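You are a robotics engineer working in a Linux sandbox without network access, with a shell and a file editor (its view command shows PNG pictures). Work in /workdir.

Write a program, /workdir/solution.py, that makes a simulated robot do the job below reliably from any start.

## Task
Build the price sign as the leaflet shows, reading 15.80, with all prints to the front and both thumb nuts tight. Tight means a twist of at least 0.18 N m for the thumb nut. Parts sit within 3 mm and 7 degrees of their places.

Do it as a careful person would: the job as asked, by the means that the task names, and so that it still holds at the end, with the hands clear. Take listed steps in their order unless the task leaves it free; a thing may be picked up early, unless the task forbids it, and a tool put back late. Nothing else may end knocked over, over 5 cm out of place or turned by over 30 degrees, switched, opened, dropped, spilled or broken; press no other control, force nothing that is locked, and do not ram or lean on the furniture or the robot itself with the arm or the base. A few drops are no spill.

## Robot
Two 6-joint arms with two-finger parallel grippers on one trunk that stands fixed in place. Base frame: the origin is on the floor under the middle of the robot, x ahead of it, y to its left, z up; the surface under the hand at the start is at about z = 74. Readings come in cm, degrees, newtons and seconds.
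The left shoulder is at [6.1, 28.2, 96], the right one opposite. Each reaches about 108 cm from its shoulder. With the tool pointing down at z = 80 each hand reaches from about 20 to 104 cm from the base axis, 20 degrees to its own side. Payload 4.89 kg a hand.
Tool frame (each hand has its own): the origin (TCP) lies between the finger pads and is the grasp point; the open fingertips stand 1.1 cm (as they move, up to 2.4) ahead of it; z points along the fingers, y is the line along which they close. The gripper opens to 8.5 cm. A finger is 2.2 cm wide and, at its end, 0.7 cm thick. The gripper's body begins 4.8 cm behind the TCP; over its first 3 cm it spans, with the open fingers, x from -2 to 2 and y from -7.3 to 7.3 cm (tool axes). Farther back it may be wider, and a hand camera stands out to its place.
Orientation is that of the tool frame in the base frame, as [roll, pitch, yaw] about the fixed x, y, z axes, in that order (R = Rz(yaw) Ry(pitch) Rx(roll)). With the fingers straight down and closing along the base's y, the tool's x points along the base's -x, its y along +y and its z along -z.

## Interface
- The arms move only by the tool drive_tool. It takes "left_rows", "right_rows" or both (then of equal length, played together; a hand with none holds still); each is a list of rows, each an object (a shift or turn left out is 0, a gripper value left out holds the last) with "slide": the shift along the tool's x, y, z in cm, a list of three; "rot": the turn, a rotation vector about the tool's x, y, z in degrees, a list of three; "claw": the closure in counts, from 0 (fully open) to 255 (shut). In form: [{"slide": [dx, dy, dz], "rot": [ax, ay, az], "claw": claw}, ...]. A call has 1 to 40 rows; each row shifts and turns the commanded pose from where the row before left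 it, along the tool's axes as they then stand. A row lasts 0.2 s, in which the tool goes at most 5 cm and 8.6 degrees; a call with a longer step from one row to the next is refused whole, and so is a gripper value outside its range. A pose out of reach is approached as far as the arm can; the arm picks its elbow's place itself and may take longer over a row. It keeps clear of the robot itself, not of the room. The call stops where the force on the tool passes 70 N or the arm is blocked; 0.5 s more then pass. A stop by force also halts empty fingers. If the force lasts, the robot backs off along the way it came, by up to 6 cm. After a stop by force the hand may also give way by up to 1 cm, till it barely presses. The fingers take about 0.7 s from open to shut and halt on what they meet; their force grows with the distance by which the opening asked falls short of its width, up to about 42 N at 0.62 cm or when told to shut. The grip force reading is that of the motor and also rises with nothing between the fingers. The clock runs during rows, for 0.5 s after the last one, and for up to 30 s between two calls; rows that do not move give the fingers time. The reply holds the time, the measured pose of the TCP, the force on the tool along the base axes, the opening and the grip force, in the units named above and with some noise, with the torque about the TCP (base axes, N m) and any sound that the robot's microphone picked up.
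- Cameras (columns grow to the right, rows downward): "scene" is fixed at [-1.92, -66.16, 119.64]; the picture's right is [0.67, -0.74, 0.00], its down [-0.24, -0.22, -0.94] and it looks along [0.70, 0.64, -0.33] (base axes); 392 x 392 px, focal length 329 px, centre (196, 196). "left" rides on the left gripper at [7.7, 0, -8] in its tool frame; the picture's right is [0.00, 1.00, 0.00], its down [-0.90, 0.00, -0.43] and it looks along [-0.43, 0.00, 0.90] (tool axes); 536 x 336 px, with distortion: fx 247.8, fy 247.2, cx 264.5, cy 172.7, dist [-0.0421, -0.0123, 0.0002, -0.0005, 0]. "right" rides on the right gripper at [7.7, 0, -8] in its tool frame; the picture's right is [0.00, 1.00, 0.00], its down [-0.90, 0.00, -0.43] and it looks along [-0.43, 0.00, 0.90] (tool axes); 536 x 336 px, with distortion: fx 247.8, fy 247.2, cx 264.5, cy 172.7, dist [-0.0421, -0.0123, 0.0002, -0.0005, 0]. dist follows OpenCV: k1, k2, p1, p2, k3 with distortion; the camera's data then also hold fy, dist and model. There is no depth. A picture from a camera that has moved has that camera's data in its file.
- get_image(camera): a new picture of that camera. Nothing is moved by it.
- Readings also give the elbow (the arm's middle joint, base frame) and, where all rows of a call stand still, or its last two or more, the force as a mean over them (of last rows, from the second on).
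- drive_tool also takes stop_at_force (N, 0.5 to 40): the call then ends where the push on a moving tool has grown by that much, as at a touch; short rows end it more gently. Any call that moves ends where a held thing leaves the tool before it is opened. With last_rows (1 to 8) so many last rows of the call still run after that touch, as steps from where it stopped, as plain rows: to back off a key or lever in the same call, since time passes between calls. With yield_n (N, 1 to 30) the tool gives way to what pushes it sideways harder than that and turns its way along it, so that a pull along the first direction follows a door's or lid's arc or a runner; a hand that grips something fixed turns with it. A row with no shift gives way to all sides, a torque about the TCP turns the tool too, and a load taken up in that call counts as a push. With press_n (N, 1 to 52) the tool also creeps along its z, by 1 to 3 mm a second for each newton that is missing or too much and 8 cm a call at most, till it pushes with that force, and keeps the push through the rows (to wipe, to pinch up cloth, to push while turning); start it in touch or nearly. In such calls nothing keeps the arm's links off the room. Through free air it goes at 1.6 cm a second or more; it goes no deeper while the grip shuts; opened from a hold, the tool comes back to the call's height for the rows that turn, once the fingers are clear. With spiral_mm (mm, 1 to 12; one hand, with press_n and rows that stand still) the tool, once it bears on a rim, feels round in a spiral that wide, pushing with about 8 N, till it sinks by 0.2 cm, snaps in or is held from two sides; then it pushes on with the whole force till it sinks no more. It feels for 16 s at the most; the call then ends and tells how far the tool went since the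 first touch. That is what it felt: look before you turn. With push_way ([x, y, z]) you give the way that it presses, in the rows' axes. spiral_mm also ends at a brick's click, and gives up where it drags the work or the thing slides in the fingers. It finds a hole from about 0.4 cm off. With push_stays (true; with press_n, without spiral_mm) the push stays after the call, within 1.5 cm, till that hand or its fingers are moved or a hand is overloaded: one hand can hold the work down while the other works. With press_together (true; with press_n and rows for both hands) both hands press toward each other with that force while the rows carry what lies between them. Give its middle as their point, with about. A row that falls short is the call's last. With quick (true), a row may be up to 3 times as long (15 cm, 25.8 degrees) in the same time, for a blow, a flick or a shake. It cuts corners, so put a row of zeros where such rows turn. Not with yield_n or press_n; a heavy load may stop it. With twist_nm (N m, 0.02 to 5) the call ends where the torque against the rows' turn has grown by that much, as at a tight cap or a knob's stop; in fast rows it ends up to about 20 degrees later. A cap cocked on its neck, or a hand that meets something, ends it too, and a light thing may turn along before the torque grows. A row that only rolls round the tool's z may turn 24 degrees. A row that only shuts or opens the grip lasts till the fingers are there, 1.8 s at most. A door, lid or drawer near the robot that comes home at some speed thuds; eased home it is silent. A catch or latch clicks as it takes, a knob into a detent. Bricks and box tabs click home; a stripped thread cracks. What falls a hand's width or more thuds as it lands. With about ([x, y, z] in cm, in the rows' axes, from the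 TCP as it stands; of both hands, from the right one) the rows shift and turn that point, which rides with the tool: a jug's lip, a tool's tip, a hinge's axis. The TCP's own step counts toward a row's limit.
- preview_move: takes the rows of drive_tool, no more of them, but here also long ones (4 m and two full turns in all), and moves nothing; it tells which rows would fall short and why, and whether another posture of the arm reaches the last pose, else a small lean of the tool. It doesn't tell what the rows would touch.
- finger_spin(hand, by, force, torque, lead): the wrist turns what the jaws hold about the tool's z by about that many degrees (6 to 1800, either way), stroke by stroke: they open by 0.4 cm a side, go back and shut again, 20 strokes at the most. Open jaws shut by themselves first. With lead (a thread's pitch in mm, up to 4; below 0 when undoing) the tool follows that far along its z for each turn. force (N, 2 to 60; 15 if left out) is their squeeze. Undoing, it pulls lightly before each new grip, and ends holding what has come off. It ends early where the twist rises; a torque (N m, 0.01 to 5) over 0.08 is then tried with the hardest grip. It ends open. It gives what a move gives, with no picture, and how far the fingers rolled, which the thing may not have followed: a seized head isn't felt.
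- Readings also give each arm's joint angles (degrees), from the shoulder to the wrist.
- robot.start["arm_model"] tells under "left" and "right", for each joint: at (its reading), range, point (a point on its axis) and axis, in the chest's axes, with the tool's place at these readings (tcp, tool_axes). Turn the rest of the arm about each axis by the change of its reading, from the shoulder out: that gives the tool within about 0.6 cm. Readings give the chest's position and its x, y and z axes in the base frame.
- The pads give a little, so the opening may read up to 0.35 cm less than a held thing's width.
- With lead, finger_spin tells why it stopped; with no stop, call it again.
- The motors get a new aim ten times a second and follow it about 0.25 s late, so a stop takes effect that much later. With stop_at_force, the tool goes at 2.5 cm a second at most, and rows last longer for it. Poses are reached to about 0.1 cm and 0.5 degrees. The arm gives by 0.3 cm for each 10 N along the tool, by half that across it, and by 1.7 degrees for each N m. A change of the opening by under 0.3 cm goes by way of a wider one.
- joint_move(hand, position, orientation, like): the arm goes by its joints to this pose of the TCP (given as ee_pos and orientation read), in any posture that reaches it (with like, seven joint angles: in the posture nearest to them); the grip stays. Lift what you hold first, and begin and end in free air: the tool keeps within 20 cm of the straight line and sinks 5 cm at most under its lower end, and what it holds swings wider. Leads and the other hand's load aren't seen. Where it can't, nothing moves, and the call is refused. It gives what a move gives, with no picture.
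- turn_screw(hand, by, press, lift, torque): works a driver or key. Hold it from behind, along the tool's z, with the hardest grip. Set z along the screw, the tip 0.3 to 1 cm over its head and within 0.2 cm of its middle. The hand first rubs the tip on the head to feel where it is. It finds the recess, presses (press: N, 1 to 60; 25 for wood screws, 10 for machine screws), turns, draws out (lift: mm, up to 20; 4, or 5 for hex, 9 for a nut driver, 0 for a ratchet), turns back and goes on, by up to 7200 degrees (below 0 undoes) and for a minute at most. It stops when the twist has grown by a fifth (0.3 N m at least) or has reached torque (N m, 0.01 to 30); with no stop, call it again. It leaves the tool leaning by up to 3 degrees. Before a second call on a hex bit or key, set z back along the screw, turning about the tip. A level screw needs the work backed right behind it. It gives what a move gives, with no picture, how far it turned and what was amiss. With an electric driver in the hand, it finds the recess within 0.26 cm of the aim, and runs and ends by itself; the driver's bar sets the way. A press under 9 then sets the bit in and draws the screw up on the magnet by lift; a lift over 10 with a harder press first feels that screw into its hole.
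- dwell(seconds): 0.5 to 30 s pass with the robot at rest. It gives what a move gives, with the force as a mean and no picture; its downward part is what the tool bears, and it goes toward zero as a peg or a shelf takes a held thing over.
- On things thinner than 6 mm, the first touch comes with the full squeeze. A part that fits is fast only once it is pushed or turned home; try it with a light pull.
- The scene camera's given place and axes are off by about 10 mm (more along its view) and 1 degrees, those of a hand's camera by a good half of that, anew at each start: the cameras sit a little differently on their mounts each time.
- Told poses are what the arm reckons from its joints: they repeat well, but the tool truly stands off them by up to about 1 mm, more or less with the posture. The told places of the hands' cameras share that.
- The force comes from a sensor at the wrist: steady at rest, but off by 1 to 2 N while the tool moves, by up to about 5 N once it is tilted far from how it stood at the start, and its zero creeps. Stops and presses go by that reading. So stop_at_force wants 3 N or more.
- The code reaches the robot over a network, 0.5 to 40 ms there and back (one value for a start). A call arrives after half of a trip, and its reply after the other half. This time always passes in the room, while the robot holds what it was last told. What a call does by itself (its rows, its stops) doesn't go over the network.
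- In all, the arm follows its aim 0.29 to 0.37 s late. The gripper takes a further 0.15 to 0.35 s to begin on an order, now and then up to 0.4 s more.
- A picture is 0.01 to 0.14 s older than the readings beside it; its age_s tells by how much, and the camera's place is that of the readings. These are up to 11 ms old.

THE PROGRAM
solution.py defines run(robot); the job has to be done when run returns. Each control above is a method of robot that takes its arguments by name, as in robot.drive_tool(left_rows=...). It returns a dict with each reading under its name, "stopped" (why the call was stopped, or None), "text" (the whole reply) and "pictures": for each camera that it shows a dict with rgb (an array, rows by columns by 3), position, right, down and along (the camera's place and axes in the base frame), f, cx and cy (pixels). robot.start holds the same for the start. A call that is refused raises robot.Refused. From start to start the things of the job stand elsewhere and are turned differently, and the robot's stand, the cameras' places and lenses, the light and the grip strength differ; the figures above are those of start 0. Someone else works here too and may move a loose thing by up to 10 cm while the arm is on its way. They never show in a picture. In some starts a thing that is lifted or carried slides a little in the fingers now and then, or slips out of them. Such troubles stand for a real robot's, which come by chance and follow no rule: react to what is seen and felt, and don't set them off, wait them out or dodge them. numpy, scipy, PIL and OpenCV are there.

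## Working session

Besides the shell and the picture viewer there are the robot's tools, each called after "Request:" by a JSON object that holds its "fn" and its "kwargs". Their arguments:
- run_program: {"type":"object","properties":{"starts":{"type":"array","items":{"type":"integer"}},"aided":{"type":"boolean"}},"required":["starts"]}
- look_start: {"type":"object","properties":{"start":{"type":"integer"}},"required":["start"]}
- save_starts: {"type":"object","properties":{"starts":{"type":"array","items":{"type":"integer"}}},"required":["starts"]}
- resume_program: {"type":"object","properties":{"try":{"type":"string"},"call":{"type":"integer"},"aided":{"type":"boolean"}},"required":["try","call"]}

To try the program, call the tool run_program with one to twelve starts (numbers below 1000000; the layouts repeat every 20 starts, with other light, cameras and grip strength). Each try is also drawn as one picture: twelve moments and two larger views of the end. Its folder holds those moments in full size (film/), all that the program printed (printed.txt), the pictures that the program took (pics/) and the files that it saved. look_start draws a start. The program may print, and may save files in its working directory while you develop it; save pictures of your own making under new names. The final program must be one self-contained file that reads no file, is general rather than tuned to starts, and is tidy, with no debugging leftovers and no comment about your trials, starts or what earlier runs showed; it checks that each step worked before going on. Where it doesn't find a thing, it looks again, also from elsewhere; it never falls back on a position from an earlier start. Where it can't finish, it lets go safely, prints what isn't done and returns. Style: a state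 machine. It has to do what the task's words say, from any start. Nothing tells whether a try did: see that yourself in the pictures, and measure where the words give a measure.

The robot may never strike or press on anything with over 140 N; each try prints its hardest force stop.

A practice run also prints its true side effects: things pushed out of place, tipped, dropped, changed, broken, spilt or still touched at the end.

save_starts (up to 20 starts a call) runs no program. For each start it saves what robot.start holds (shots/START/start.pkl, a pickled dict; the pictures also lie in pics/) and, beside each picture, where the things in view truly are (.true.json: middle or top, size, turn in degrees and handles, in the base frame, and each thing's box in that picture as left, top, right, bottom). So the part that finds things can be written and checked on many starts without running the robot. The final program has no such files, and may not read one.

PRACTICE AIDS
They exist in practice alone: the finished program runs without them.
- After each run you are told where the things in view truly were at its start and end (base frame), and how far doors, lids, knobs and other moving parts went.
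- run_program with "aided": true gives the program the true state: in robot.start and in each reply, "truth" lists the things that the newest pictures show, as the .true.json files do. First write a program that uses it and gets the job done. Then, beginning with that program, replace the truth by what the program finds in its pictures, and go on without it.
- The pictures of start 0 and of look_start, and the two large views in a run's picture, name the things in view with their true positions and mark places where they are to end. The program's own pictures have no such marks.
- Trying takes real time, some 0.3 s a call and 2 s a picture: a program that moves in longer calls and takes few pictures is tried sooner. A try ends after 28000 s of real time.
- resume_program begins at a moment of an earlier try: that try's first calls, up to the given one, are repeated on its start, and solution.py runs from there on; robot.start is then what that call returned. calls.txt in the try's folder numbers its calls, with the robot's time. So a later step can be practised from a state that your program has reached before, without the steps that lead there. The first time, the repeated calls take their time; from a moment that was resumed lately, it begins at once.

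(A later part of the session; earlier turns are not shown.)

Request:
{"fn": "run_program", "kwargs": {"starts": [312,313,314,315,316,317,318,319,320,321,322,323]}}

```text
start 312: the program ran to its end; ended at 1322 s after 654 calls; force stops 0; side effects: none; picture: runs/073_start312/film.png
truly, at the start (base frame, cm): sign base middle [48.4, 0.6, 76.2], turned -85.0 degrees; number one tile middle [48.1, 31.2, 78.3], turned -76.0 degrees; number five tile middle [62.0, 14.1, 78.3], turned -95.0 degrees; decimal point tile middle [49.7, 24.8, 78.3], turned -76.0 degrees; number eight tile middle [63.8, 33.8, 78.3], turned -95.0 degrees; number zero tile middle [46.5, 37.6, 78.3], turned -76.0 degrees; unit tile middle [63.3, 27.3, 78.3], turned -95.0 degrees; grooved post middle [44.8, -34.5, 84.0], turned -127.0 degrees; grooved post middle [40.6, -40.2, 84.0], turned 53.0 degrees; middle bar middle [79.5, 0.3, 74.7], turned -85.0 degrees; name board middle [61.3, -22.1, 78.4], turned -85.0 degrees; top rail middle [74.3, -4.0, 75.3], turned 90.0 degrees; offer star middle [76.4, 20.2, 79.2], turned -103.0 degrees; thumb nut middle [36.5, -16.0, 74.8], turned -41.0 degrees; thumb nut middle [48.4, -25.3, 74.8], turned 136.0 degrees; number three tile middle [62.6, 20.7, 78.3], turned -95.0 degrees
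truly, at the end (base frame, cm): sign base middle [48.4, 0.6, 76.2], turned -85.0 degrees; number one tile middle [47.6, 10.5, 79.1], turned -86.0 degrees; number five tile middle [47.9, 6.3, 79.1], turned -86.0 degrees; decimal point tile middle [48.2, 3.1, 79.1], turned -85.0 degrees; number eight tile middle [48.4, 0.0, 79.1], turned -86.0 degrees; number zero tile middle [48.7, -4.1, 79.1], turned -86.0 degrees; unit tile middle [49.1, -8.6, 79.1], turned -86.0 degrees; grooved post middle [47.3, 13.8, 84.8], turned -86.0 degrees; grooved post middle [49.5, -12.7, 84.8], turned 93.0 degrees; middle bar middle [48.5, 0.6, 83.5], turned -85.0 degrees; name board middle [48.4, 0.7, 87.8], turned -85.0 degrees; top rail middle [48.4, 0.7, 92.9], turned 95.0 degrees; offer star middle [48.4, 0.6, 97.2], turned -85.0 degrees; thumb nut middle [47.3, 13.8, 93.6], turned 12.0 degrees; thumb nut middle [49.5, -12.7, 93.6], turned -151.0 degrees; number six tile middle [44.9, 44.0, 78.3], turned -76.0 degrees
insert: the part slipped out of the fingers
The sign is built, and both nuts are tight.

start 313: the program ran to its end; ended at 1242 s after 621 calls; force stops 0; side effects: none; picture: runs/073_start313/film.png
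truly, at the start (base frame, cm): sign base middle [64.7, -3.9, 76.2], turned -97.0 degrees; number one tile middle [49.2, 30.3, 78.3], turned -81.0 degrees; number five tile middle [64.2, 23.9, 78.3], turned -109.0 degrees; decimal point tile middle [50.2, 23.7, 78.3], turned -81.0 degrees; number eight tile middle [70.6, 42.6, 78.3], turned -109.0 degrees; number zero tile middle [48.1, 36.8, 78.3], turned -81.0 degrees; unit tile middle [68.5, 36.4, 78.3], turned -109.0 degrees; grooved post middle [67.6, -38.7, 84.0], turned -107.0 degrees; grooved post middle [65.5, -45.4, 84.0], turned 73.0 degrees; middle bar middle [43.7, -0.5, 74.7], turned 48.0 degrees; name board middle [78.7, -33.4, 78.4], turned -106.0 degrees; top rail middle [78.3, -1.1, 75.3], turned 72.0 degrees; offer star middle [82.5, 26.1, 79.2], turned -91.0 degrees; thumb nut middle [48.5, -28.6, 74.8], turned -117.0 degrees; thumb nut middle [54.5, -13.7, 74.8], turned -97.0 degrees; number six tile middle [47.1, 43.3, 78.3], turned -81.0 degrees
truly, at the end (base frame, cm): sign base middle [64.7, -3.9, 76.2], turned -97.0 degrees; number one tile middle [65.8, 5.9, 79.1], turned -96.0 degrees; number five tile middle [65.4, 1.9, 79.1], turned -97.0 degrees; decimal point tile middle [65.0, -1.3, 79.1], turned -97.0 degrees; number eight tile middle [64.6, -4.5, 79.1], turned -97.0 degrees; number zero tile middle [64.1, -8.6, 79.1], turned -97.0 degrees; unit tile middle [63.7, -13.1, 79.1], turned -97.0 degrees; grooved post middle [66.3, 9.3, 84.8], turned -99.0 degrees; grooved post middle [63.1, -17.1, 84.8], turned 81.0 degrees; middle bar middle [64.7, -3.9, 83.5], turned 83.0 degrees; name board middle [64.7, -3.8, 87.8], turned -97.0 degrees; top rail middle [64.7, -3.8, 92.9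], turned 83.0 degrees; offer star middle [64.7, -3.8, 97.2], turned -97.0 degrees; thumb nut middle [63.1, -17.1, 93.6], turned -68.0 degrees; thumb nut middle [66.3, 9.3, 93.6], turned -58.0 degrees; number six tile middle [47.1, 43.3, 78.3], turned -81.0 degrees
inventory: not found: tile rack
The sign is built, and both nuts are tight.

start 314: the program ran to its end; ended at 1190 s after 588 calls; force stops 0; side effects: none; picture: runs/073_start314/film.png
truly, at the start (base frame, cm): sign base middle [66.6, -0.2, 76.2], turned -90.0 degrees; number one tile middle [58.2, 28.8, 78.3], turned -85.0 degrees; number five tile middle [67.8, 25.7, 78.3], turned -87.0 degrees; decimal point tile middle [58.8, 22.2, 78.3], turned -85.0 degrees; number eight tile middle [66.7, 45.5, 78.3], turned -87.0 degrees; number zero tile middle [57.6, 35.4, 78.3], turned -85.0 degrees; unit tile middle [67.1, 38.9, 78.3], turned -87.0 degrees; grooved post middle [56.5, -37.2, 84.0], turned -103.0 degrees; grooved post middle [54.9, -44.0, 84.0], turned 77.0 degrees; middle bar middle [52.3, -6.0, 74.7], turned -121.0 degrees; name board middle [78.9, -31.7, 78.4], turned -82.0 degrees; top rail middle [78.4, -2.3, 75.3], turned -91.0 degrees; offer star middle [77.5, 29.2, 79.2], turned -102.0 degrees; thumb nut middle [37.7, -17.6, 74.8], turned 50.0 degrees; thumb nut middle [69.2, -25.1, 74.8], turned 116.0 degrees; number six tile middle [57.1, 41.9, 78.3], turned -85.0 degrees
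truly, at the end (base frame, cm): sign base middle [66.6, -0.2, 76.2], turned -90.0 degrees; number one tile middle [66.5, 9.7, 79.1], turned -89.0 degrees; number five tile middle [66.5, 5.6, 79.1], turned -90.0 degrees; decimal point tile middle [66.5, 2.4, 79.1], turned -90.0 degrees; number eight tile middle [66.5, -0.8, 79.1], turned -89.0 degrees; number zero tile middle [66.6, -4.9, 79.1], turned -90.0 degrees; unit tile middle [66.6, -9.4, 79.1], turned -89.0 degrees; grooved post middle [66.5, 13.1, 84.8], turned -92.0 degrees; grooved post middle [66.6, -13.5, 84.8], turned 88.0 degrees; middle bar middle [66.6, -0.2, 83.5], turned -90.0 degrees; name board middle [66.6, -0.1, 87.8], turned -90.0 degrees; top rail middle [66.6, -0.2, 92.9], turned -89.0 degrees; offer star middle [66.6, -0.2, 97.2], turned -89.0 degrees; thumb nut middle [66.6, -13.5, 93.6], turned 106.0 degrees; thumb nut middle [66.5, 13.1, 93.6], turned 159.0 degrees; number six tile middle [57.1, 41.9, 78.3], turned -85.0 degrees
The sign is built, and both nuts are tight.

start 315: the program ran to its end; ended at 1226 s after 595 calls; force stops 0; side effects: none; picture: runs/073_start315/film.png
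truly, at the start (base frame, cm): sign base middle [57.1, 7.7, 76.2], turned -81.0 degrees; number one tile middle [36.9, 29.4, 78.3], turned -112.0 degrees; number five tile middle [64.0, 33.4, 78.3], turned -92.0 degrees; decimal point tile middle [34.4, 23.2, 78.3], turned -112.0 degrees; number eight tile middle [64.8, 53.2, 78.3], turned -92.0 degrees; number zero tile middle [39.4, 35.5, 78.3], turned -112.0 degrees; unit tile middle [64.6, 46.6, 78.3], turned -92.0 degrees; grooved post middle [47.9, -29.2, 84.0], turned -53.0 degrees; grooved post middle [52.1, -34.8, 84.0], turned 127.0 degrees; middle bar middle [36.5, 3.5, 74.7], turned -84.0 degrees; name board middle [73.1, -24.6, 78.4], turned -71.0 degrees; top rail middle [73.4, 8.1, 75.3], turned 66.0 degrees; offer star middle [77.6, 37.6, 79.2], turned -75.0 degrees; thumb nut middle [43.0, -1.3, 74.8], turned -33.0 degrees; thumb nut middle [53.9, -11.9, 74.8], turned -166.0 degrees; number three tile middle [64.3, 40.0, 78.3], turned -92.0 degrees
truly, at the end (base frame, cm): sign base middle [57.1, 7.7, 76.2], turned -81.0 degrees; number one tile middle [55.5, 17.5, 79.1], turned -81.0 degrees; number five tile middle [56.1, 13.4, 79.1], turned -82.0 degrees; decimal point tile middle [56.6, 10.2, 79.1], turned -81.0 degrees; number eight tile middle [57.1, 7.0, 79.1], turned -81.0 degrees; number zero tile middle [57.8, 3.0, 79.1], turned -81.0 degrees; unit tile middle [58.5, -1.4, 79.1], turned -81.0 degrees; grooved post middle [55.0, 20.8, 84.8], turned -83.0 degrees; grooved post middle [59.1, -5.4, 84.8], turned 97.0 degrees; middle bar middle [57.0, 7.7, 83.5], turned -81.0 degrees; name board middle [57.0, 7.7, 87.8], turned -81.0 degrees; top rail middle [57.0, 7.7, 92.9], turned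 -81.0 degrees; offer star middle [57.0, 7.6, 97.2], turned -81.0 degrees; thumb nut middle [55.0, 20.8, 93.6], turned -109.0 degrees; thumb nut middle [59.1, -5.4, 93.6], turned -147.0 degrees; number six tile middle [41.8, 41.6, 78.3], turned -112.0 degrees
The sign is built, and both nuts are tight.

start 316: the program ran to its end; ended at 1203 s after 592 calls; force stops 0; side effects: none; picture: runs/073_start316/film.png
truly, at the start (base frame, cm): sign base middle [63.5, 4.0, 76.2], turned -92.0 degrees; number one tile middle [38.9, 27.9, 78.3], turned -111.0 degrees; number five tile middle [60.8, 27.9, 78.3], turned -87.0 degrees; decimal point tile middle [36.6, 21.8, 78.3], turned -111.0 degrees; number eight tile middle [59.8, 47.6, 78.3], turned -87.0 degrees; number zero tile middle [41.2, 34.1, 78.3], turned -111.0 degrees; unit tile middle [60.2, 41.0, 78.3], turned -87.0 degrees; grooved post middle [48.6, -26.3, 84.0], turned -95.0 degrees; grooved post middle [48.0, -33.3, 84.0], turned 85.0 degrees; middle bar middle [43.3, 2.8, 74.7], turned 27.0 degrees; name board middle [66.6, -29.0, 78.4], turned -83.0 degrees; top rail middle [73.4, 10.5, 75.3], turned 94.0 degrees; offer star middle [74.1, 31.9, 79.2], turned -104.0 degrees; thumb nut middle [37.0, -7.7, 74.8], turned 57.0 degrees; thumb nut middle [47.2, -19.4, 74.8], turned 47.0 degrees; number six tile middle [43.6, 40.3, 78.3], turned -111.0 degrees
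truly, at the end (base frame, cm): sign base middle [63.5, 4.0, 76.2], turned -92.0 degrees; number one tile middle [63.9, 13.9, 79.1], turned -92.0 degrees; number five tile middle [63.7, 9.8, 79.1], turned -93.0 degrees; decimal point tile middle [63.5, 6.6, 79.1], turned -92.0 degrees; number eight tile middle [63.4, 3.4, 79.1], turned -92.0 degrees; number zero tile middle [63.3, -0.8, 79.1], turned -92.0 degrees; unit tile middle [63.1, -5.3, 79.1], turned -92.0 degrees; grooved post middle [64.0, 17.3, 84.8], turned -94.0 degrees; grooved post middle [62.9, -9.3, 84.8], turned 85.0 degrees; middle bar middle [63.4, 3.9, 83.5], turned -92.0 degrees; name board middle [63.5, 4.0, 87.8], turned -92.0 degrees; top rail middle [63.4, 4.0, 92.9], turned 88.0 degrees; offer star middle [63.4, 4.0, 97.2], turned -92.0 degrees; thumb nut middle [64.0, 17.3, 93.6], turned 58.0 degrees; thumb nut middle [62.9, -9.3, 93.6], turned 52.0 degrees; number six tile middle [43.6, 40.3, 78.3], turned -111.0 degrees
grasp: the fingers did not close on the bar
find: the bar is not where it was
The sign is built, and both nuts are tight.

start 317: the program ran to its end; ended at 1182 s after 566 calls; force stops 0; side effects: none; picture: runs/073_start317/film.png
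truly, at the start (base frame, cm): sign base middle [47.5, 4.5, 76.2], turned 177.0 degrees; number one tile middle [51.1, 25.1, 78.3], turned -62.0 degrees; number five tile middle [69.0, 16.8, 78.3], turned -90.0 degrees; decimal point tile middle [54.2, 19.3, 78.3], turned -62.0 degrees; number eight tile middle [68.9, 36.6, 78.3], turned -90.0 degrees; number zero tile middle [48.1, 31.0, 78.3], turned -62.0 degrees; unit tile middle [69.0, 30.0, 78.3], turned -90.0 degrees; grooved post middle [58.6, -33.8, 84.0], turned -80.0 degrees; grooved post middle [59.8, -40.7, 84.0], turned 100.0 degrees; middle bar middle [43.7, -17.6, 74.7], turned 96.0 degrees; name board middle [82.8, -30.4, 78.4], turned -94.0 degrees; top rail middle [77.3, -1.8, 75.3], turned 62.0 degrees; offer star middle [79.1, 30.0, 79.2], turned -105.0 degrees; thumb nut middle [61.7, -20.8, 74.8], turned -107.0 degrees; thumb nut middle [65.0, -27.1, 74.8], turned -46.0 degrees; number six tile middle [45.0, 36.8, 78.3], turned -62.0 degrees
truly, at the end (base frame, cm): sign base middle [47.5, 4.5, 76.2], turned 177.0 degrees; number one tile middle [57.3, 4.0, 79.1], turned 177.0 degrees; number five tile middle [53.3, 4.3, 79.1], turned 177.0 degrees; decimal point tile middle [50.1, 4.4, 79.1], turned 177.0 degrees; number eight tile middle [46.9, 4.5, 79.1], turned 177.0 degrees; number zero tile middle [42.8, 4.7, 79.1], turned 178.0 degrees; unit tile middle [38.3, 4.9, 79.1], turned 177.0 degrees; grooved post middle [60.8, 3.9, 84.8], turned 176.0 degrees; grooved post middle [34.2, 5.1, 84.8], turned -5.0 degrees; middle bar middle [47.5, 4.4, 83.5], turned -3.0 degrees; name board middle [47.6, 4.5, 87.8], turned 177.0 degrees; top rail middle [47.5, 4.5, 92.9], turned -2.0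 degrees; offer star middle [47.5, 4.5, 97.2], turned 177.0 degrees; thumb nut middle [60.8, 3.9, 93.6], turned -155.0 degrees; thumb nut middle [34.2, 5.1, 93.6], turned -94.0 degrees; number six tile middle [45.0, 36.8, 78.3], turned -62.0 degrees
The sign is built, and both nuts are tight.

start 318: the program ran to its end; ended at 1174 s after 565 calls; force stops 0; side effects: none; picture: runs/073_start318/film.png
truly, at the start (base frame, cm): sign base middle [55.8, 0.8, 76.2], turned -97.0 degrees; number one tile middle [36.7, 24.8, 78.3], turned -90.0 degrees; number five tile middle [61.9, 30.0, 78.3], turned -96.0 degrees; decimal point tile middle [36.6, 18.2, 78.3], turned -90.0 degrees; number eight tile middle [63.9, 49.7, 78.3], turned -96.0 degrees; number zero tile middle [36.7, 31.4, 78.3], turned -90.0 degrees; unit tile middle [63.3, 43.2, 78.3], turned -96.0 degrees; grooved post middle [41.1, -30.2, 84.0], turned -114.0 degrees; grooved post middle [38.3, -36.6, 84.0], turned 66.0 degrees; middle bar middle [38.2, -8.5, 74.7], turned -89.0 degrees; name board middle [70.6, -19.2, 78.4], turned -114.0 degrees; top rail middle [71.3, 8.2, 75.3], turned -115.0 degrees; offer star middle [72.7, 31.4, 79.2], turned -109.0 degrees; thumb nut middle [45.4, -13.2, 74.8], turned 164.0 degrees; thumb nut middle [46.4, -18.8, 74.8], turned 150.0 degrees; number three tile middle [62.5, 36.6, 78.3], turned -96.0 degrees
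truly, at the end (base frame, cm): sign base middle [55.8, 0.8, 76.2], turned -97.0 degrees; number one tile middle [57.0, 10.6, 79.1], turned -97.0 degrees; number five tile middle [56.4, 6.5, 79.1], turned -97.0 degrees; decimal point tile middle [56.1, 3.3, 79.1], turned -97.0 degrees; number eight tile middle [55.7, 0.2, 79.1], turned -96.0 degrees; number zero tile middle [55.2, -3.9, 79.1], turned -97.0 degrees; unit tile middle [54.7, -8.4, 79.1], turned -96.0 degrees; grooved post middle [57.4, 14.0, 84.8], turned -99.0 degrees; grooved post middle [54.2, -12.4, 84.8], turned 81.0 degrees; middle bar middle [55.8, 0.8, 83.5], turned -97.0 degrees; name board middle [55.8, 0.8, 87.8], turned -97.0 degrees; top rail middle [55.9, 0.9, 92.9], turned 84.0 degrees; offer star middle [55.8, 0.9, 97.2], turned -96.0 degrees; thumb nut middle [57.4, 14.0, 93.6], turned -164.0 degrees; thumb nut middle [54.2, -12.4, 93.6], turned -157.0 degrees; number six tile middle [36.7, 38.0, 78.3], turned -90.0 degrees
The sign is built, and both nuts are tight.

start 319: the program ran to its end; ended at 1196 s after 570 calls; force stops 0; side effects: none; picture: runs/073_start319/film.png
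truly, at the start (base frame, cm): sign base middle [60.3, 0.9, 76.2], turned -87.0 degrees; number one tile middle [49.9, 30.3, 78.3], turned -114.0 degrees; number five tile middle [65.7, 22.5, 78.3], turned -85.0 degrees; decimal point tile middle [47.3, 24.3, 78.3], turned -114.0 degrees; number eight tile middle [63.8, 42.2, 78.3], turned -85.0 degrees; number zero tile middle [52.6, 36.4, 78.3], turned -114.0 degrees; unit tile middle [64.5, 35.6, 78.3], turned -85.0 degrees; grooved post middle [55.2, -38.0, 84.0], turned -116.0 degrees; grooved post middle [52.1, -44.2, 84.0], turned 64.0 degrees; middle bar middle [37.5, -8.4, 74.7], turned -17.0 degrees; name board middle [73.7, -33.9, 78.4], turned -97.0 degrees; top rail middle [72.0, -0.7, 75.3], turned -95.0 degrees; offer star middle [73.3, 31.6, 79.2], turned -105.0 degrees; thumb nut middle [35.3, -22.6, 74.8], turned 26.0 degrees; thumb nut middle [41.8, -20.2, 74.8], turned -69.0 degrees; number six tile middle [55.2, 42.4, 78.3], turned -114.0 degrees
truly, at the end (base frame, cm): sign base middle [60.3, 0.9, 76.2], turned -87.0 degrees; number one tile middle [59.8, 10.8, 79.1], turned -87.0 degrees; number five tile middle [60.0, 6.7, 79.1], turned -88.0 degrees; decimal point tile middle [60.1, 3.5, 79.1], turned -87.0 degrees; number eight tile middle [60.3, 0.3, 79.1], turned -87.0 degrees; number zero tile middle [60.5, -3.8, 79.1], turned -87.0 degrees; unit tile middle [60.7, -8.3, 79.1], turned -87.0 degrees; grooved post middle [59.6, 14.2, 84.8], turned -89.0 degrees; grooved post middle [61.0, -12.3, 84.8], turned 91.0 degrees; middle bar middle [60.3, 0.9, 83.5], turned 93.0 degrees; name board middle [60.2, 1.0, 87.8], turned -87.0 degrees; top rail middle [60.3, 1.0, 92.9], turned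 -87.0 degrees; offer star middle [60.3, 1.0, 97.2], turned -87.0 degrees; thumb nut middle [61.0, -12.3, 93.6], turned 79.0 degrees; thumb nut middle [59.6, 14.2, 93.6], turned -20.0 degrees; number six tile middle [55.2, 42.4, 78.3], turned -114.0 degrees
The sign is built, and both nuts are tight.

start 320: the program ran to its end; ended at 1264 s after 632 calls; force stops 0; side effects: none; picture: runs/073_start320/film.png
truly, at the start (base frame, cm): sign base middle [70.8, -1.8, 76.2], turned -88.0 degrees; number one tile middle [55.7, 26.4, 78.3], turned -75.0 degrees; number five tile middle [73.9, 18.9, 78.3], turned -91.0 degrees; decimal point tile middle [57.5, 20.0, 78.3], turned -75.0 degrees; number eight tile middle [74.4, 38.6, 78.3], turned -91.0 degrees; number zero tile middle [54.0, 32.8, 78.3], turned -75.0 degrees; unit tile middle [74.3, 32.0, 78.3], turned -91.0 degrees; grooved post middle [65.4, -35.3, 84.0], turned -103.0 degrees; grooved post middle [63.9, -42.2, 84.0], turned 77.0 degrees; middle bar middle [54.1, -4.4, 74.7], turned 111.0 degrees; name board middle [84.3, -31.1, 78.4], turned -87.0 degrees; top rail middle [80.1, 5.6, 75.3], turned -88.0 degrees; offer star middle [86.4, 24.2, 79.2], turned -97.0 degrees; thumb nut middle [54.8, -20.9, 74.8], turned -142.0 degrees; thumb nut middle [76.8, -21.3, 74.8], turned -175.0 degrees; number six tile middle [52.2, 39.1, 78.3], turned -75.0 degrees
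truly, at the end (base frame, cm): sign base middle [70.8, -1.8, 76.2], turned -88.0 degrees; number one tile middle [70.3, 8.1, 79.1], turned -88.0 degrees; number five tile middle [70.5, 4.0, 79.1], turned -88.0 degrees; decimal point tile middle [70.6, 0.8, 79.1], turned -87.0 degrees; number eight tile middle [70.8, -2.4, 79.1], turned -88.0 degrees; number zero tile middle [71.0, -6.5, 79.1], turned -88.0 degrees; unit tile middle [71.2, -11.0, 79.1], turned -88.0 degrees; grooved post middle [70.2, 11.5, 84.8], turned -90.0 degrees; grooved post middle [71.3, -15.1, 84.8], turned 90.0 degrees; middle bar middle [70.8, -1.8, 83.5], turned 92.0 degrees; name board middle [70.7, -1.8, 87.8], turned -88.0 degrees; top rail middle [70.8, -1.8, 92.9], turned -87.0 degrees; offer star middle [70.8, -1.7, 97.2], turned -87.0 degrees; thumb nut middle [71.3, -15.1, 93.6], turned -86.0 degrees; thumb nut middle [70.2, 11.5, 93.6], turned 117.0 degrees; number six tile middle [52.2, 39.1, 78.3], turned -75.0 degrees
verify: the star does not sit right
The sign is built, and both nuts are tight.

start 321: the program ran to its end; ended at 1214 s after 620 calls; force stops 0; side effects: none; picture: runs/073_start321/film.png
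truly, at the start (base frame, cm): sign base middle [64.1, -3.5, 76.2], turned -92.0 degrees; number one tile middle [45.8, 21.0, 78.3], turned -106.0 degrees; number five tile middle [64.2, 25.4, 78.3], turned -106.0 degrees; decimal point tile middle [44.0, 14.6, 78.3], turned -106.0 degrees; number eight tile middle [69.5, 44.5, 78.3], turned -106.0 degrees; number zero tile middle [47.6, 27.3, 78.3], turned -106.0 degrees; unit tile middle [67.8, 38.1, 78.3], turned -106.0 degrees; grooved post middle [54.9, -35.1, 84.0], turned -79.0 degrees; grooved post middle [56.3, -42.0, 84.0], turned 101.0 degrees; middle bar middle [49.5, -3.8, 74.7], turned 104.0 degrees; name board middle [69.7, -34.5, 78.4], turned -99.0 degrees; top rail middle [77.2, 6.2, 75.3], turned 111.0 degrees; offer star middle [80.4, 32.4, 79.2], turned -60.0 degrees; thumb nut middle [50.8, -21.9, 74.8], turned -37.0 degrees; thumb nut middle [60.8, -26.9, 74.8], turned -116.0 degrees; number six tile middle [49.4, 33.7, 78.3], turned -106.0 degrees
truly, at the end (base frame, cm): sign base middle [64.1, -3.5, 76.2], turned -92.0 degrees; number one tile middle [64.5, 6.3, 79.1], turned -92.0 degrees; number five tile middle [64.4, 2.3, 79.1], turned -93.0 degrees; decimal point tile middle [64.2, -1.0, 79.1], turned -92.0 degrees; number eight tile middle [64.0, -4.2, 79.1], turned -92.0 degrees; number zero tile middle [63.9, -8.3, 79.1], turned -92.0 degrees; unit tile middle [63.8, -12.8, 79.1], turned -92.0 degrees; grooved post middle [64.7, 9.8, 84.8], turned -94.0 degrees; grooved post middle [63.6, -16.8, 84.8], turned 85.0 degrees; middle bar middle [64.1, -3.5, 83.5], turned -92.0 degrees; name board middle [64.1, -3.6, 87.8], turned -92.0 degrees; top rail middle [64.1, -3.5,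 92.9], turned 88.0 degrees; offer star middle [64.1, -3.5, 97.2], turned -92.0 degrees; thumb nut middle [64.7, 9.8, 93.6], turned 24.0 degrees; thumb nut middle [63.6, -16.8, 93.6], turned -71.0 degrees; number six tile middle [49.4, 33.7, 78.3], turned -106.0 degrees
grasp: the fingers did not close on the bar
find: the bar is not where it was
The sign is built, and both nuts are tight.

start 322: the program ran to its end; ended at 1167 s after 553 calls; force stops 0; side effects: none; picture: runs/073_start322/film.png
truly, at the start (base frame, cm): sign base middle [59.4, -0.4, 76.2], turned -97.0 degrees; number one tile middle [57.3, 32.7, 78.3], turned -90.0 degrees; number five tile middle [64.9, 22.3, 78.3], turned -90.0 degrees; decimal point tile middle [57.2, 26.1, 78.3], turned -90.0 degrees; number eight tile middle [64.8, 42.1, 78.3], turned -90.0 degrees; number zero tile middle [57.3, 39.3, 78.3], turned -90.0 degrees; unit tile middle [64.9, 35.5, 78.3], turned -90.0 degrees; grooved post middle [57.4, -31.6, 84.0], turned -98.0 degrees; grooved post middle [56.5, -38.5, 84.0], turned 82.0 degrees; middle bar middle [47.1, -15.3, 74.7], turned -101.0 degrees; name board middle [80.7, -29.1, 78.4], turned -100.0 degrees; top rail middle [71.1, 0.4, 75.3], turned -94.0 degrees; offer star middle [83.0, 18.0, 79.2], turned -95.0 degrees; thumb nut middle [61.6, -22.4, 74.8], turned 124.0 degrees; thumb nut middle [78.9, -12.1, 74.8], turned 10.0 degrees; number three tile middle [64.9, 28.9, 78.3], turned -90.0 degrees
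truly, at the end (base frame, cm): sign base middle [59.4, -0.4, 76.2], turned -97.0 degrees; number one tile middle [60.6, 9.4, 79.1], turned -97.0 degrees; number five tile middle [60.0, 5.3, 79.1], turned -98.0 degrees; decimal point tile middle [59.6, 2.1, 79.1], turned -97.0 degrees; number eight tile middle [59.3, -1.0, 79.1], turned -97.0 degrees; number zero tile middle [58.8, -5.1, 79.1], turned -97.0 degrees; unit tile middle [58.2, -9.6, 79.1], turned -97.0 degrees; grooved post middle [61.0, 12.7, 84.8], turned -98.0 degrees; grooved post middle [57.8, -13.6, 84.8], turned 81.0 degrees; middle bar middle [59.4, -0.5, 83.5], turned -97.0 degrees; name board middle [59.4, -0.4, 87.8], turned -97.0 degrees; top rail middle [59.4, -0.4, 92.9], turned -97.0 degrees; offer star middle [59.4, -0.4, 97.2], turned -97.0 degrees; thumb nut middle [57.8, -13.6, 93.6], turned 126.0 degrees; thumb nut middle [61.0, 12.7, 93.6], turned 50.0 degrees; number six tile middle [57.3, 45.9, 78.3], turned -90.0 degrees
The sign is built, and both nuts are tight.

start 323: the program ran to its end; ended at 1381 s after 676 calls; force stops 0; side effects: none; picture: runs/073_start323/film.png
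truly, at the start (base frame, cm): sign base middle [59.7, 0.3, 76.2], turned -91.0 degrees; number one tile middle [45.1, 28.6, 78.3], turned -91.0 degrees; number five tile middle [63.3, 24.3, 78.3], turned -85.0 degrees; decimal point tile middle [45.0, 22.0, 78.3], turned -91.0 degrees; number eight tile middle [61.7, 44.0, 78.3], turned -85.0 degrees; number zero tile middle [45.3, 35.2, 78.3], turned -91.0 degrees; unit tile middle [62.3, 37.5, 78.3], turned -85.0 degrees; grooved post middle [51.5, -34.4, 84.0], turned -102.0 degrees; grooved post middle [50.1, -41.3, 84.0], turned 78.0 degrees; middle bar middle [42.0, -15.7, 74.7], turned 43.0 degrees; name board middle [76.2, -34.2, 78.4], turned -101.0 degrees; top rail middle [76.4, 2.2, 75.3], turned 70.0 degrees; offer star middle [86.8, 24.9, 79.2], turned -105.0 degrees; thumb nut middle [58.8, -24.6, 74.8], turned -100.0 degrees; thumb nut middle [65.0, -22.8, 74.8], turned -45.0 degrees; number six tile middle [45.5, 41.8, 78.3], turned -91.0 degrees
truly, at the end (base frame, cm): sign base middle [59.7, 0.3, 76.2], turned -91.0 degrees; number one tile middle [59.8, 10.2, 79.1], turned -91.0 degrees; number five tile middle [59.8, 6.2, 79.1], turned -91.0 degrees; decimal point tile middle [59.8, 2.9, 79.1], turned -91.0 degrees; number eight tile middle [59.7, -0.3, 79.1], turned -91.0 degrees; number zero tile middle [59.6, -4.4, 79.1], turned -91.0 degrees; unit tile middle [59.5, -8.9, 79.1], turned -91.0 degrees; grooved post middle [60.0, 13.6, 84.8], turned -93.0 degrees; grooved post middle [59.4, -13.0, 84.8], turned 86.0 degrees; middle bar middle [59.7, 0.3, 83.5], turned 89.0 degrees; name board middle [59.7, 0.3, 87.8], turned -91.0 degrees; top rail middle [59.8, 0.4, 92.9], turned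 89.0 degrees; offer star middle [59.8, 0.4, 97.2], turned -91.0 degrees; thumb nut middle [59.4, -13.0, 93.6], turned -61.0 degrees; thumb nut middle [60.0, 13.6, 93.6], turned 2.0 degrees; number six tile middle [45.5, 41.8, 78.3], turned -92.0 degrees
carry: the part slipped out of the fingers
verify: the star does not sit right
verify: the star does not sit right
The sign is built, and both nuts are tight.
```

```bash
cd /workdir; cat > /tmp/e073.txt <<'E'
312: 48.4 0.6 -85 | 47.6 10.5 -86 47.9 6.3 -86 48.2 3.1 -85 48.4 0.0 -86 48.7 -4.1 -86 49.1 -8.6 -86 47.3 13.8 -86 49.5 -12.7 93 48.5 0.6 -85 48.4 0.7 -85 48.4 0.7 95 48.4 0.6 -85 47.3 13.8 0 49.5 -12.7 0
313: 64.7 -3.9 -97 | 65.8 5.9 -96 65.4 1.9 -97 65.0 -1.3 -97 64.6 -4.5 -97 64.1 -8.6 -97 63.7 -13.1 -97 66.3 9.3 -99 63.1 -17.1 81 64.7 -3.9 83 64.7 -3.8 -97 64.7 -3.8 83 64.7 -3.8 -97 63.1 -17.1 0 66.3 9.3 0
314: 66.6 -0.2 -90 | 66.5 9.7 -89 66.5 5.6 -90 66.5 2.4 -90 66.5 -0.8 -89 66.6 -4.9 -90 66.6 -9.4 -89 66.5 13.1 -92 66.6 -13.5 88 66.6 -0.2 -90 66.6 -0.1 -90 66.6 -0.2 -89 66.6 -0.2 -89 66.6 -13.5 0 66.5 13.1 0
315: 57.1 7.7 -81 | 55.5 17.5 -81 56.1 13.4 -82 56.6 10.2 -81 57.1 7.0 -81 57.8 3.0 -81 58.5 -1.4 -81 55.0 20.8 -83 59.1 -5.4 97 57.0 7.7 -81 57.0 7.7 -81 57.0 7.7 -81 57.0 7.6 -81 55.0 20.8 0 59.1 -5.4 0
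316: 63.5 4.0 -92 | 63.9 13.9 -92 63.7 9.8 -93 63.5 6.6 -92 63.4 3.4 -92 63.3 -0.8 -92 63.1 -5.3 -92 64.0 17.3 -94 62.9 -9.3 85 63.4 3.9 -92 63.5 4.0 -92 63.4 4.0 88 63.4 4.0 -92 64.0 17.3 0 62.9 -9.3 0
317: 47.5 4.5 177 | 57.3 4.0 177 53.3 4.3 177 50.1 4.4 177 46.9 4.5 177 42.8 4.7 178 38.3 4.9 177 60.8 3.9 176 34.2 5.1 -5 47.5 4.4 -3 47.6 4.5 177 47.5 4.5 -2 47.5 4.5 177 60.8 3.9 0 34.2 5.1 0
318: 55.8 0.8 -97 | 57.0 10.6 -97 56.4 6.5 -97 56.1 3.3 -97 55.7 0.2 -96 55.2 -3.9 -97 54.7 -8.4 -96 57.4 14.0 -99 54.2 -12.4 81 55.8 0.8 -97 55.8 0.8 -97 55.9 0.9 84 55.8 0.9 -96 57.4 14.0 0 54.2 -12.4 0
319: 60.3 0.9 -87 | 59.8 10.8 -87 60.0 6.7 -88 60.1 3.5 -87 60.3 0.3 -87 60.5 -3.8 -87 60.7 -8.3 -87 59.6 14.2 -89 61.0 -12.3 91 60.3 0.9 93 60.2 1.0 -87 60.3 1.0 -87 60.3 1.0 -87 61.0 -12.3 0 59.6 14.2 0
320: 70.8 -1.8 -88 | 70.3 8.1 -88 70.5 4.0 -88 70.6 0.8 -87 70.8 -2.4 -88 71.0 -6.5 -88 71.2 -11.0 -88 70.2 11.5 -90 71.3 -15.1 90 70.8 -1.8 92 70.7 -1.8 -88 70.8 -1.8 -87 70.8 -1.7 -87 71.3 -15.1 0 70.2 11.5 0
321: 64.1 -3.5 -92 | 64.5 6.3 -92 64.4 2.3 -93 64.2 -1.0 -92 64.0 -4.2 -92 63.9 -8.3 -92 63.8 -12.8 -92 64.7 9.8 -94 63.6 -16.8 85 64.1 -3.5 -92 64.1 -3.6 -92 64.1 -3.5 88 64.1 -3.5 -92 64.7 9.8 0 63.6 -16.8 0
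322: 59.4 -0.4 -97 | 60.6 9.4 -97 60.0 5.3 -98 59.6 2.1 -97 59.3 -1.0 -97 58.8 -5.1 -97 58.2 -9.6 -97 61.0 12.7 -98 57.8 -13.6 81 59.4 -0.5 -97 59.4 -0.4 -97 59.4 -0.4 -97 59.4 -0.4 -97 57.8 -13.6 0 61.0 12.7 0
323: 59.7 0.3 -91 | 59.8 10.2 -91 59.8 6.2 -91 59.8 2.9 -91 59.7 -0.3 -91 59.6 -4.4 -91 59.5 -8.9 -91 60.0 13.6 -93 59.4 -13.0 86 59.7 0.3 89 59.7 0.3 -91 59.8 0.4 89 59.8 0.4 -91 59.4 -13.0 0 60.0 13.6 0
E
python tools/offsets.py /tmp/e073.txt; cmp solution.py v/final_073.py && echo same
```

```text
312 max off 0.10 (bar) max turn 2.0
313 max off 0.12 (unit) max turn 2.0
314 max off 0.11 (8) max turn 2.0
315 max off 0.14 (star) max turn 2.0
316 max off 0.14 (bar) max turn 3.0
317 max off 0.10 (board) max turn 2.0
318 max off 0.14 (rail) max turn 2.0
319 max off 0.14 (board) max turn 2.0
320 max off 0.10 (1) max turn 2.0
321 max off 0.11 (unit) max turn 3.0
322 max off 0.12 (.) max turn 2.0
323 max off 0.14 (rail) max turn 3.0
same
```

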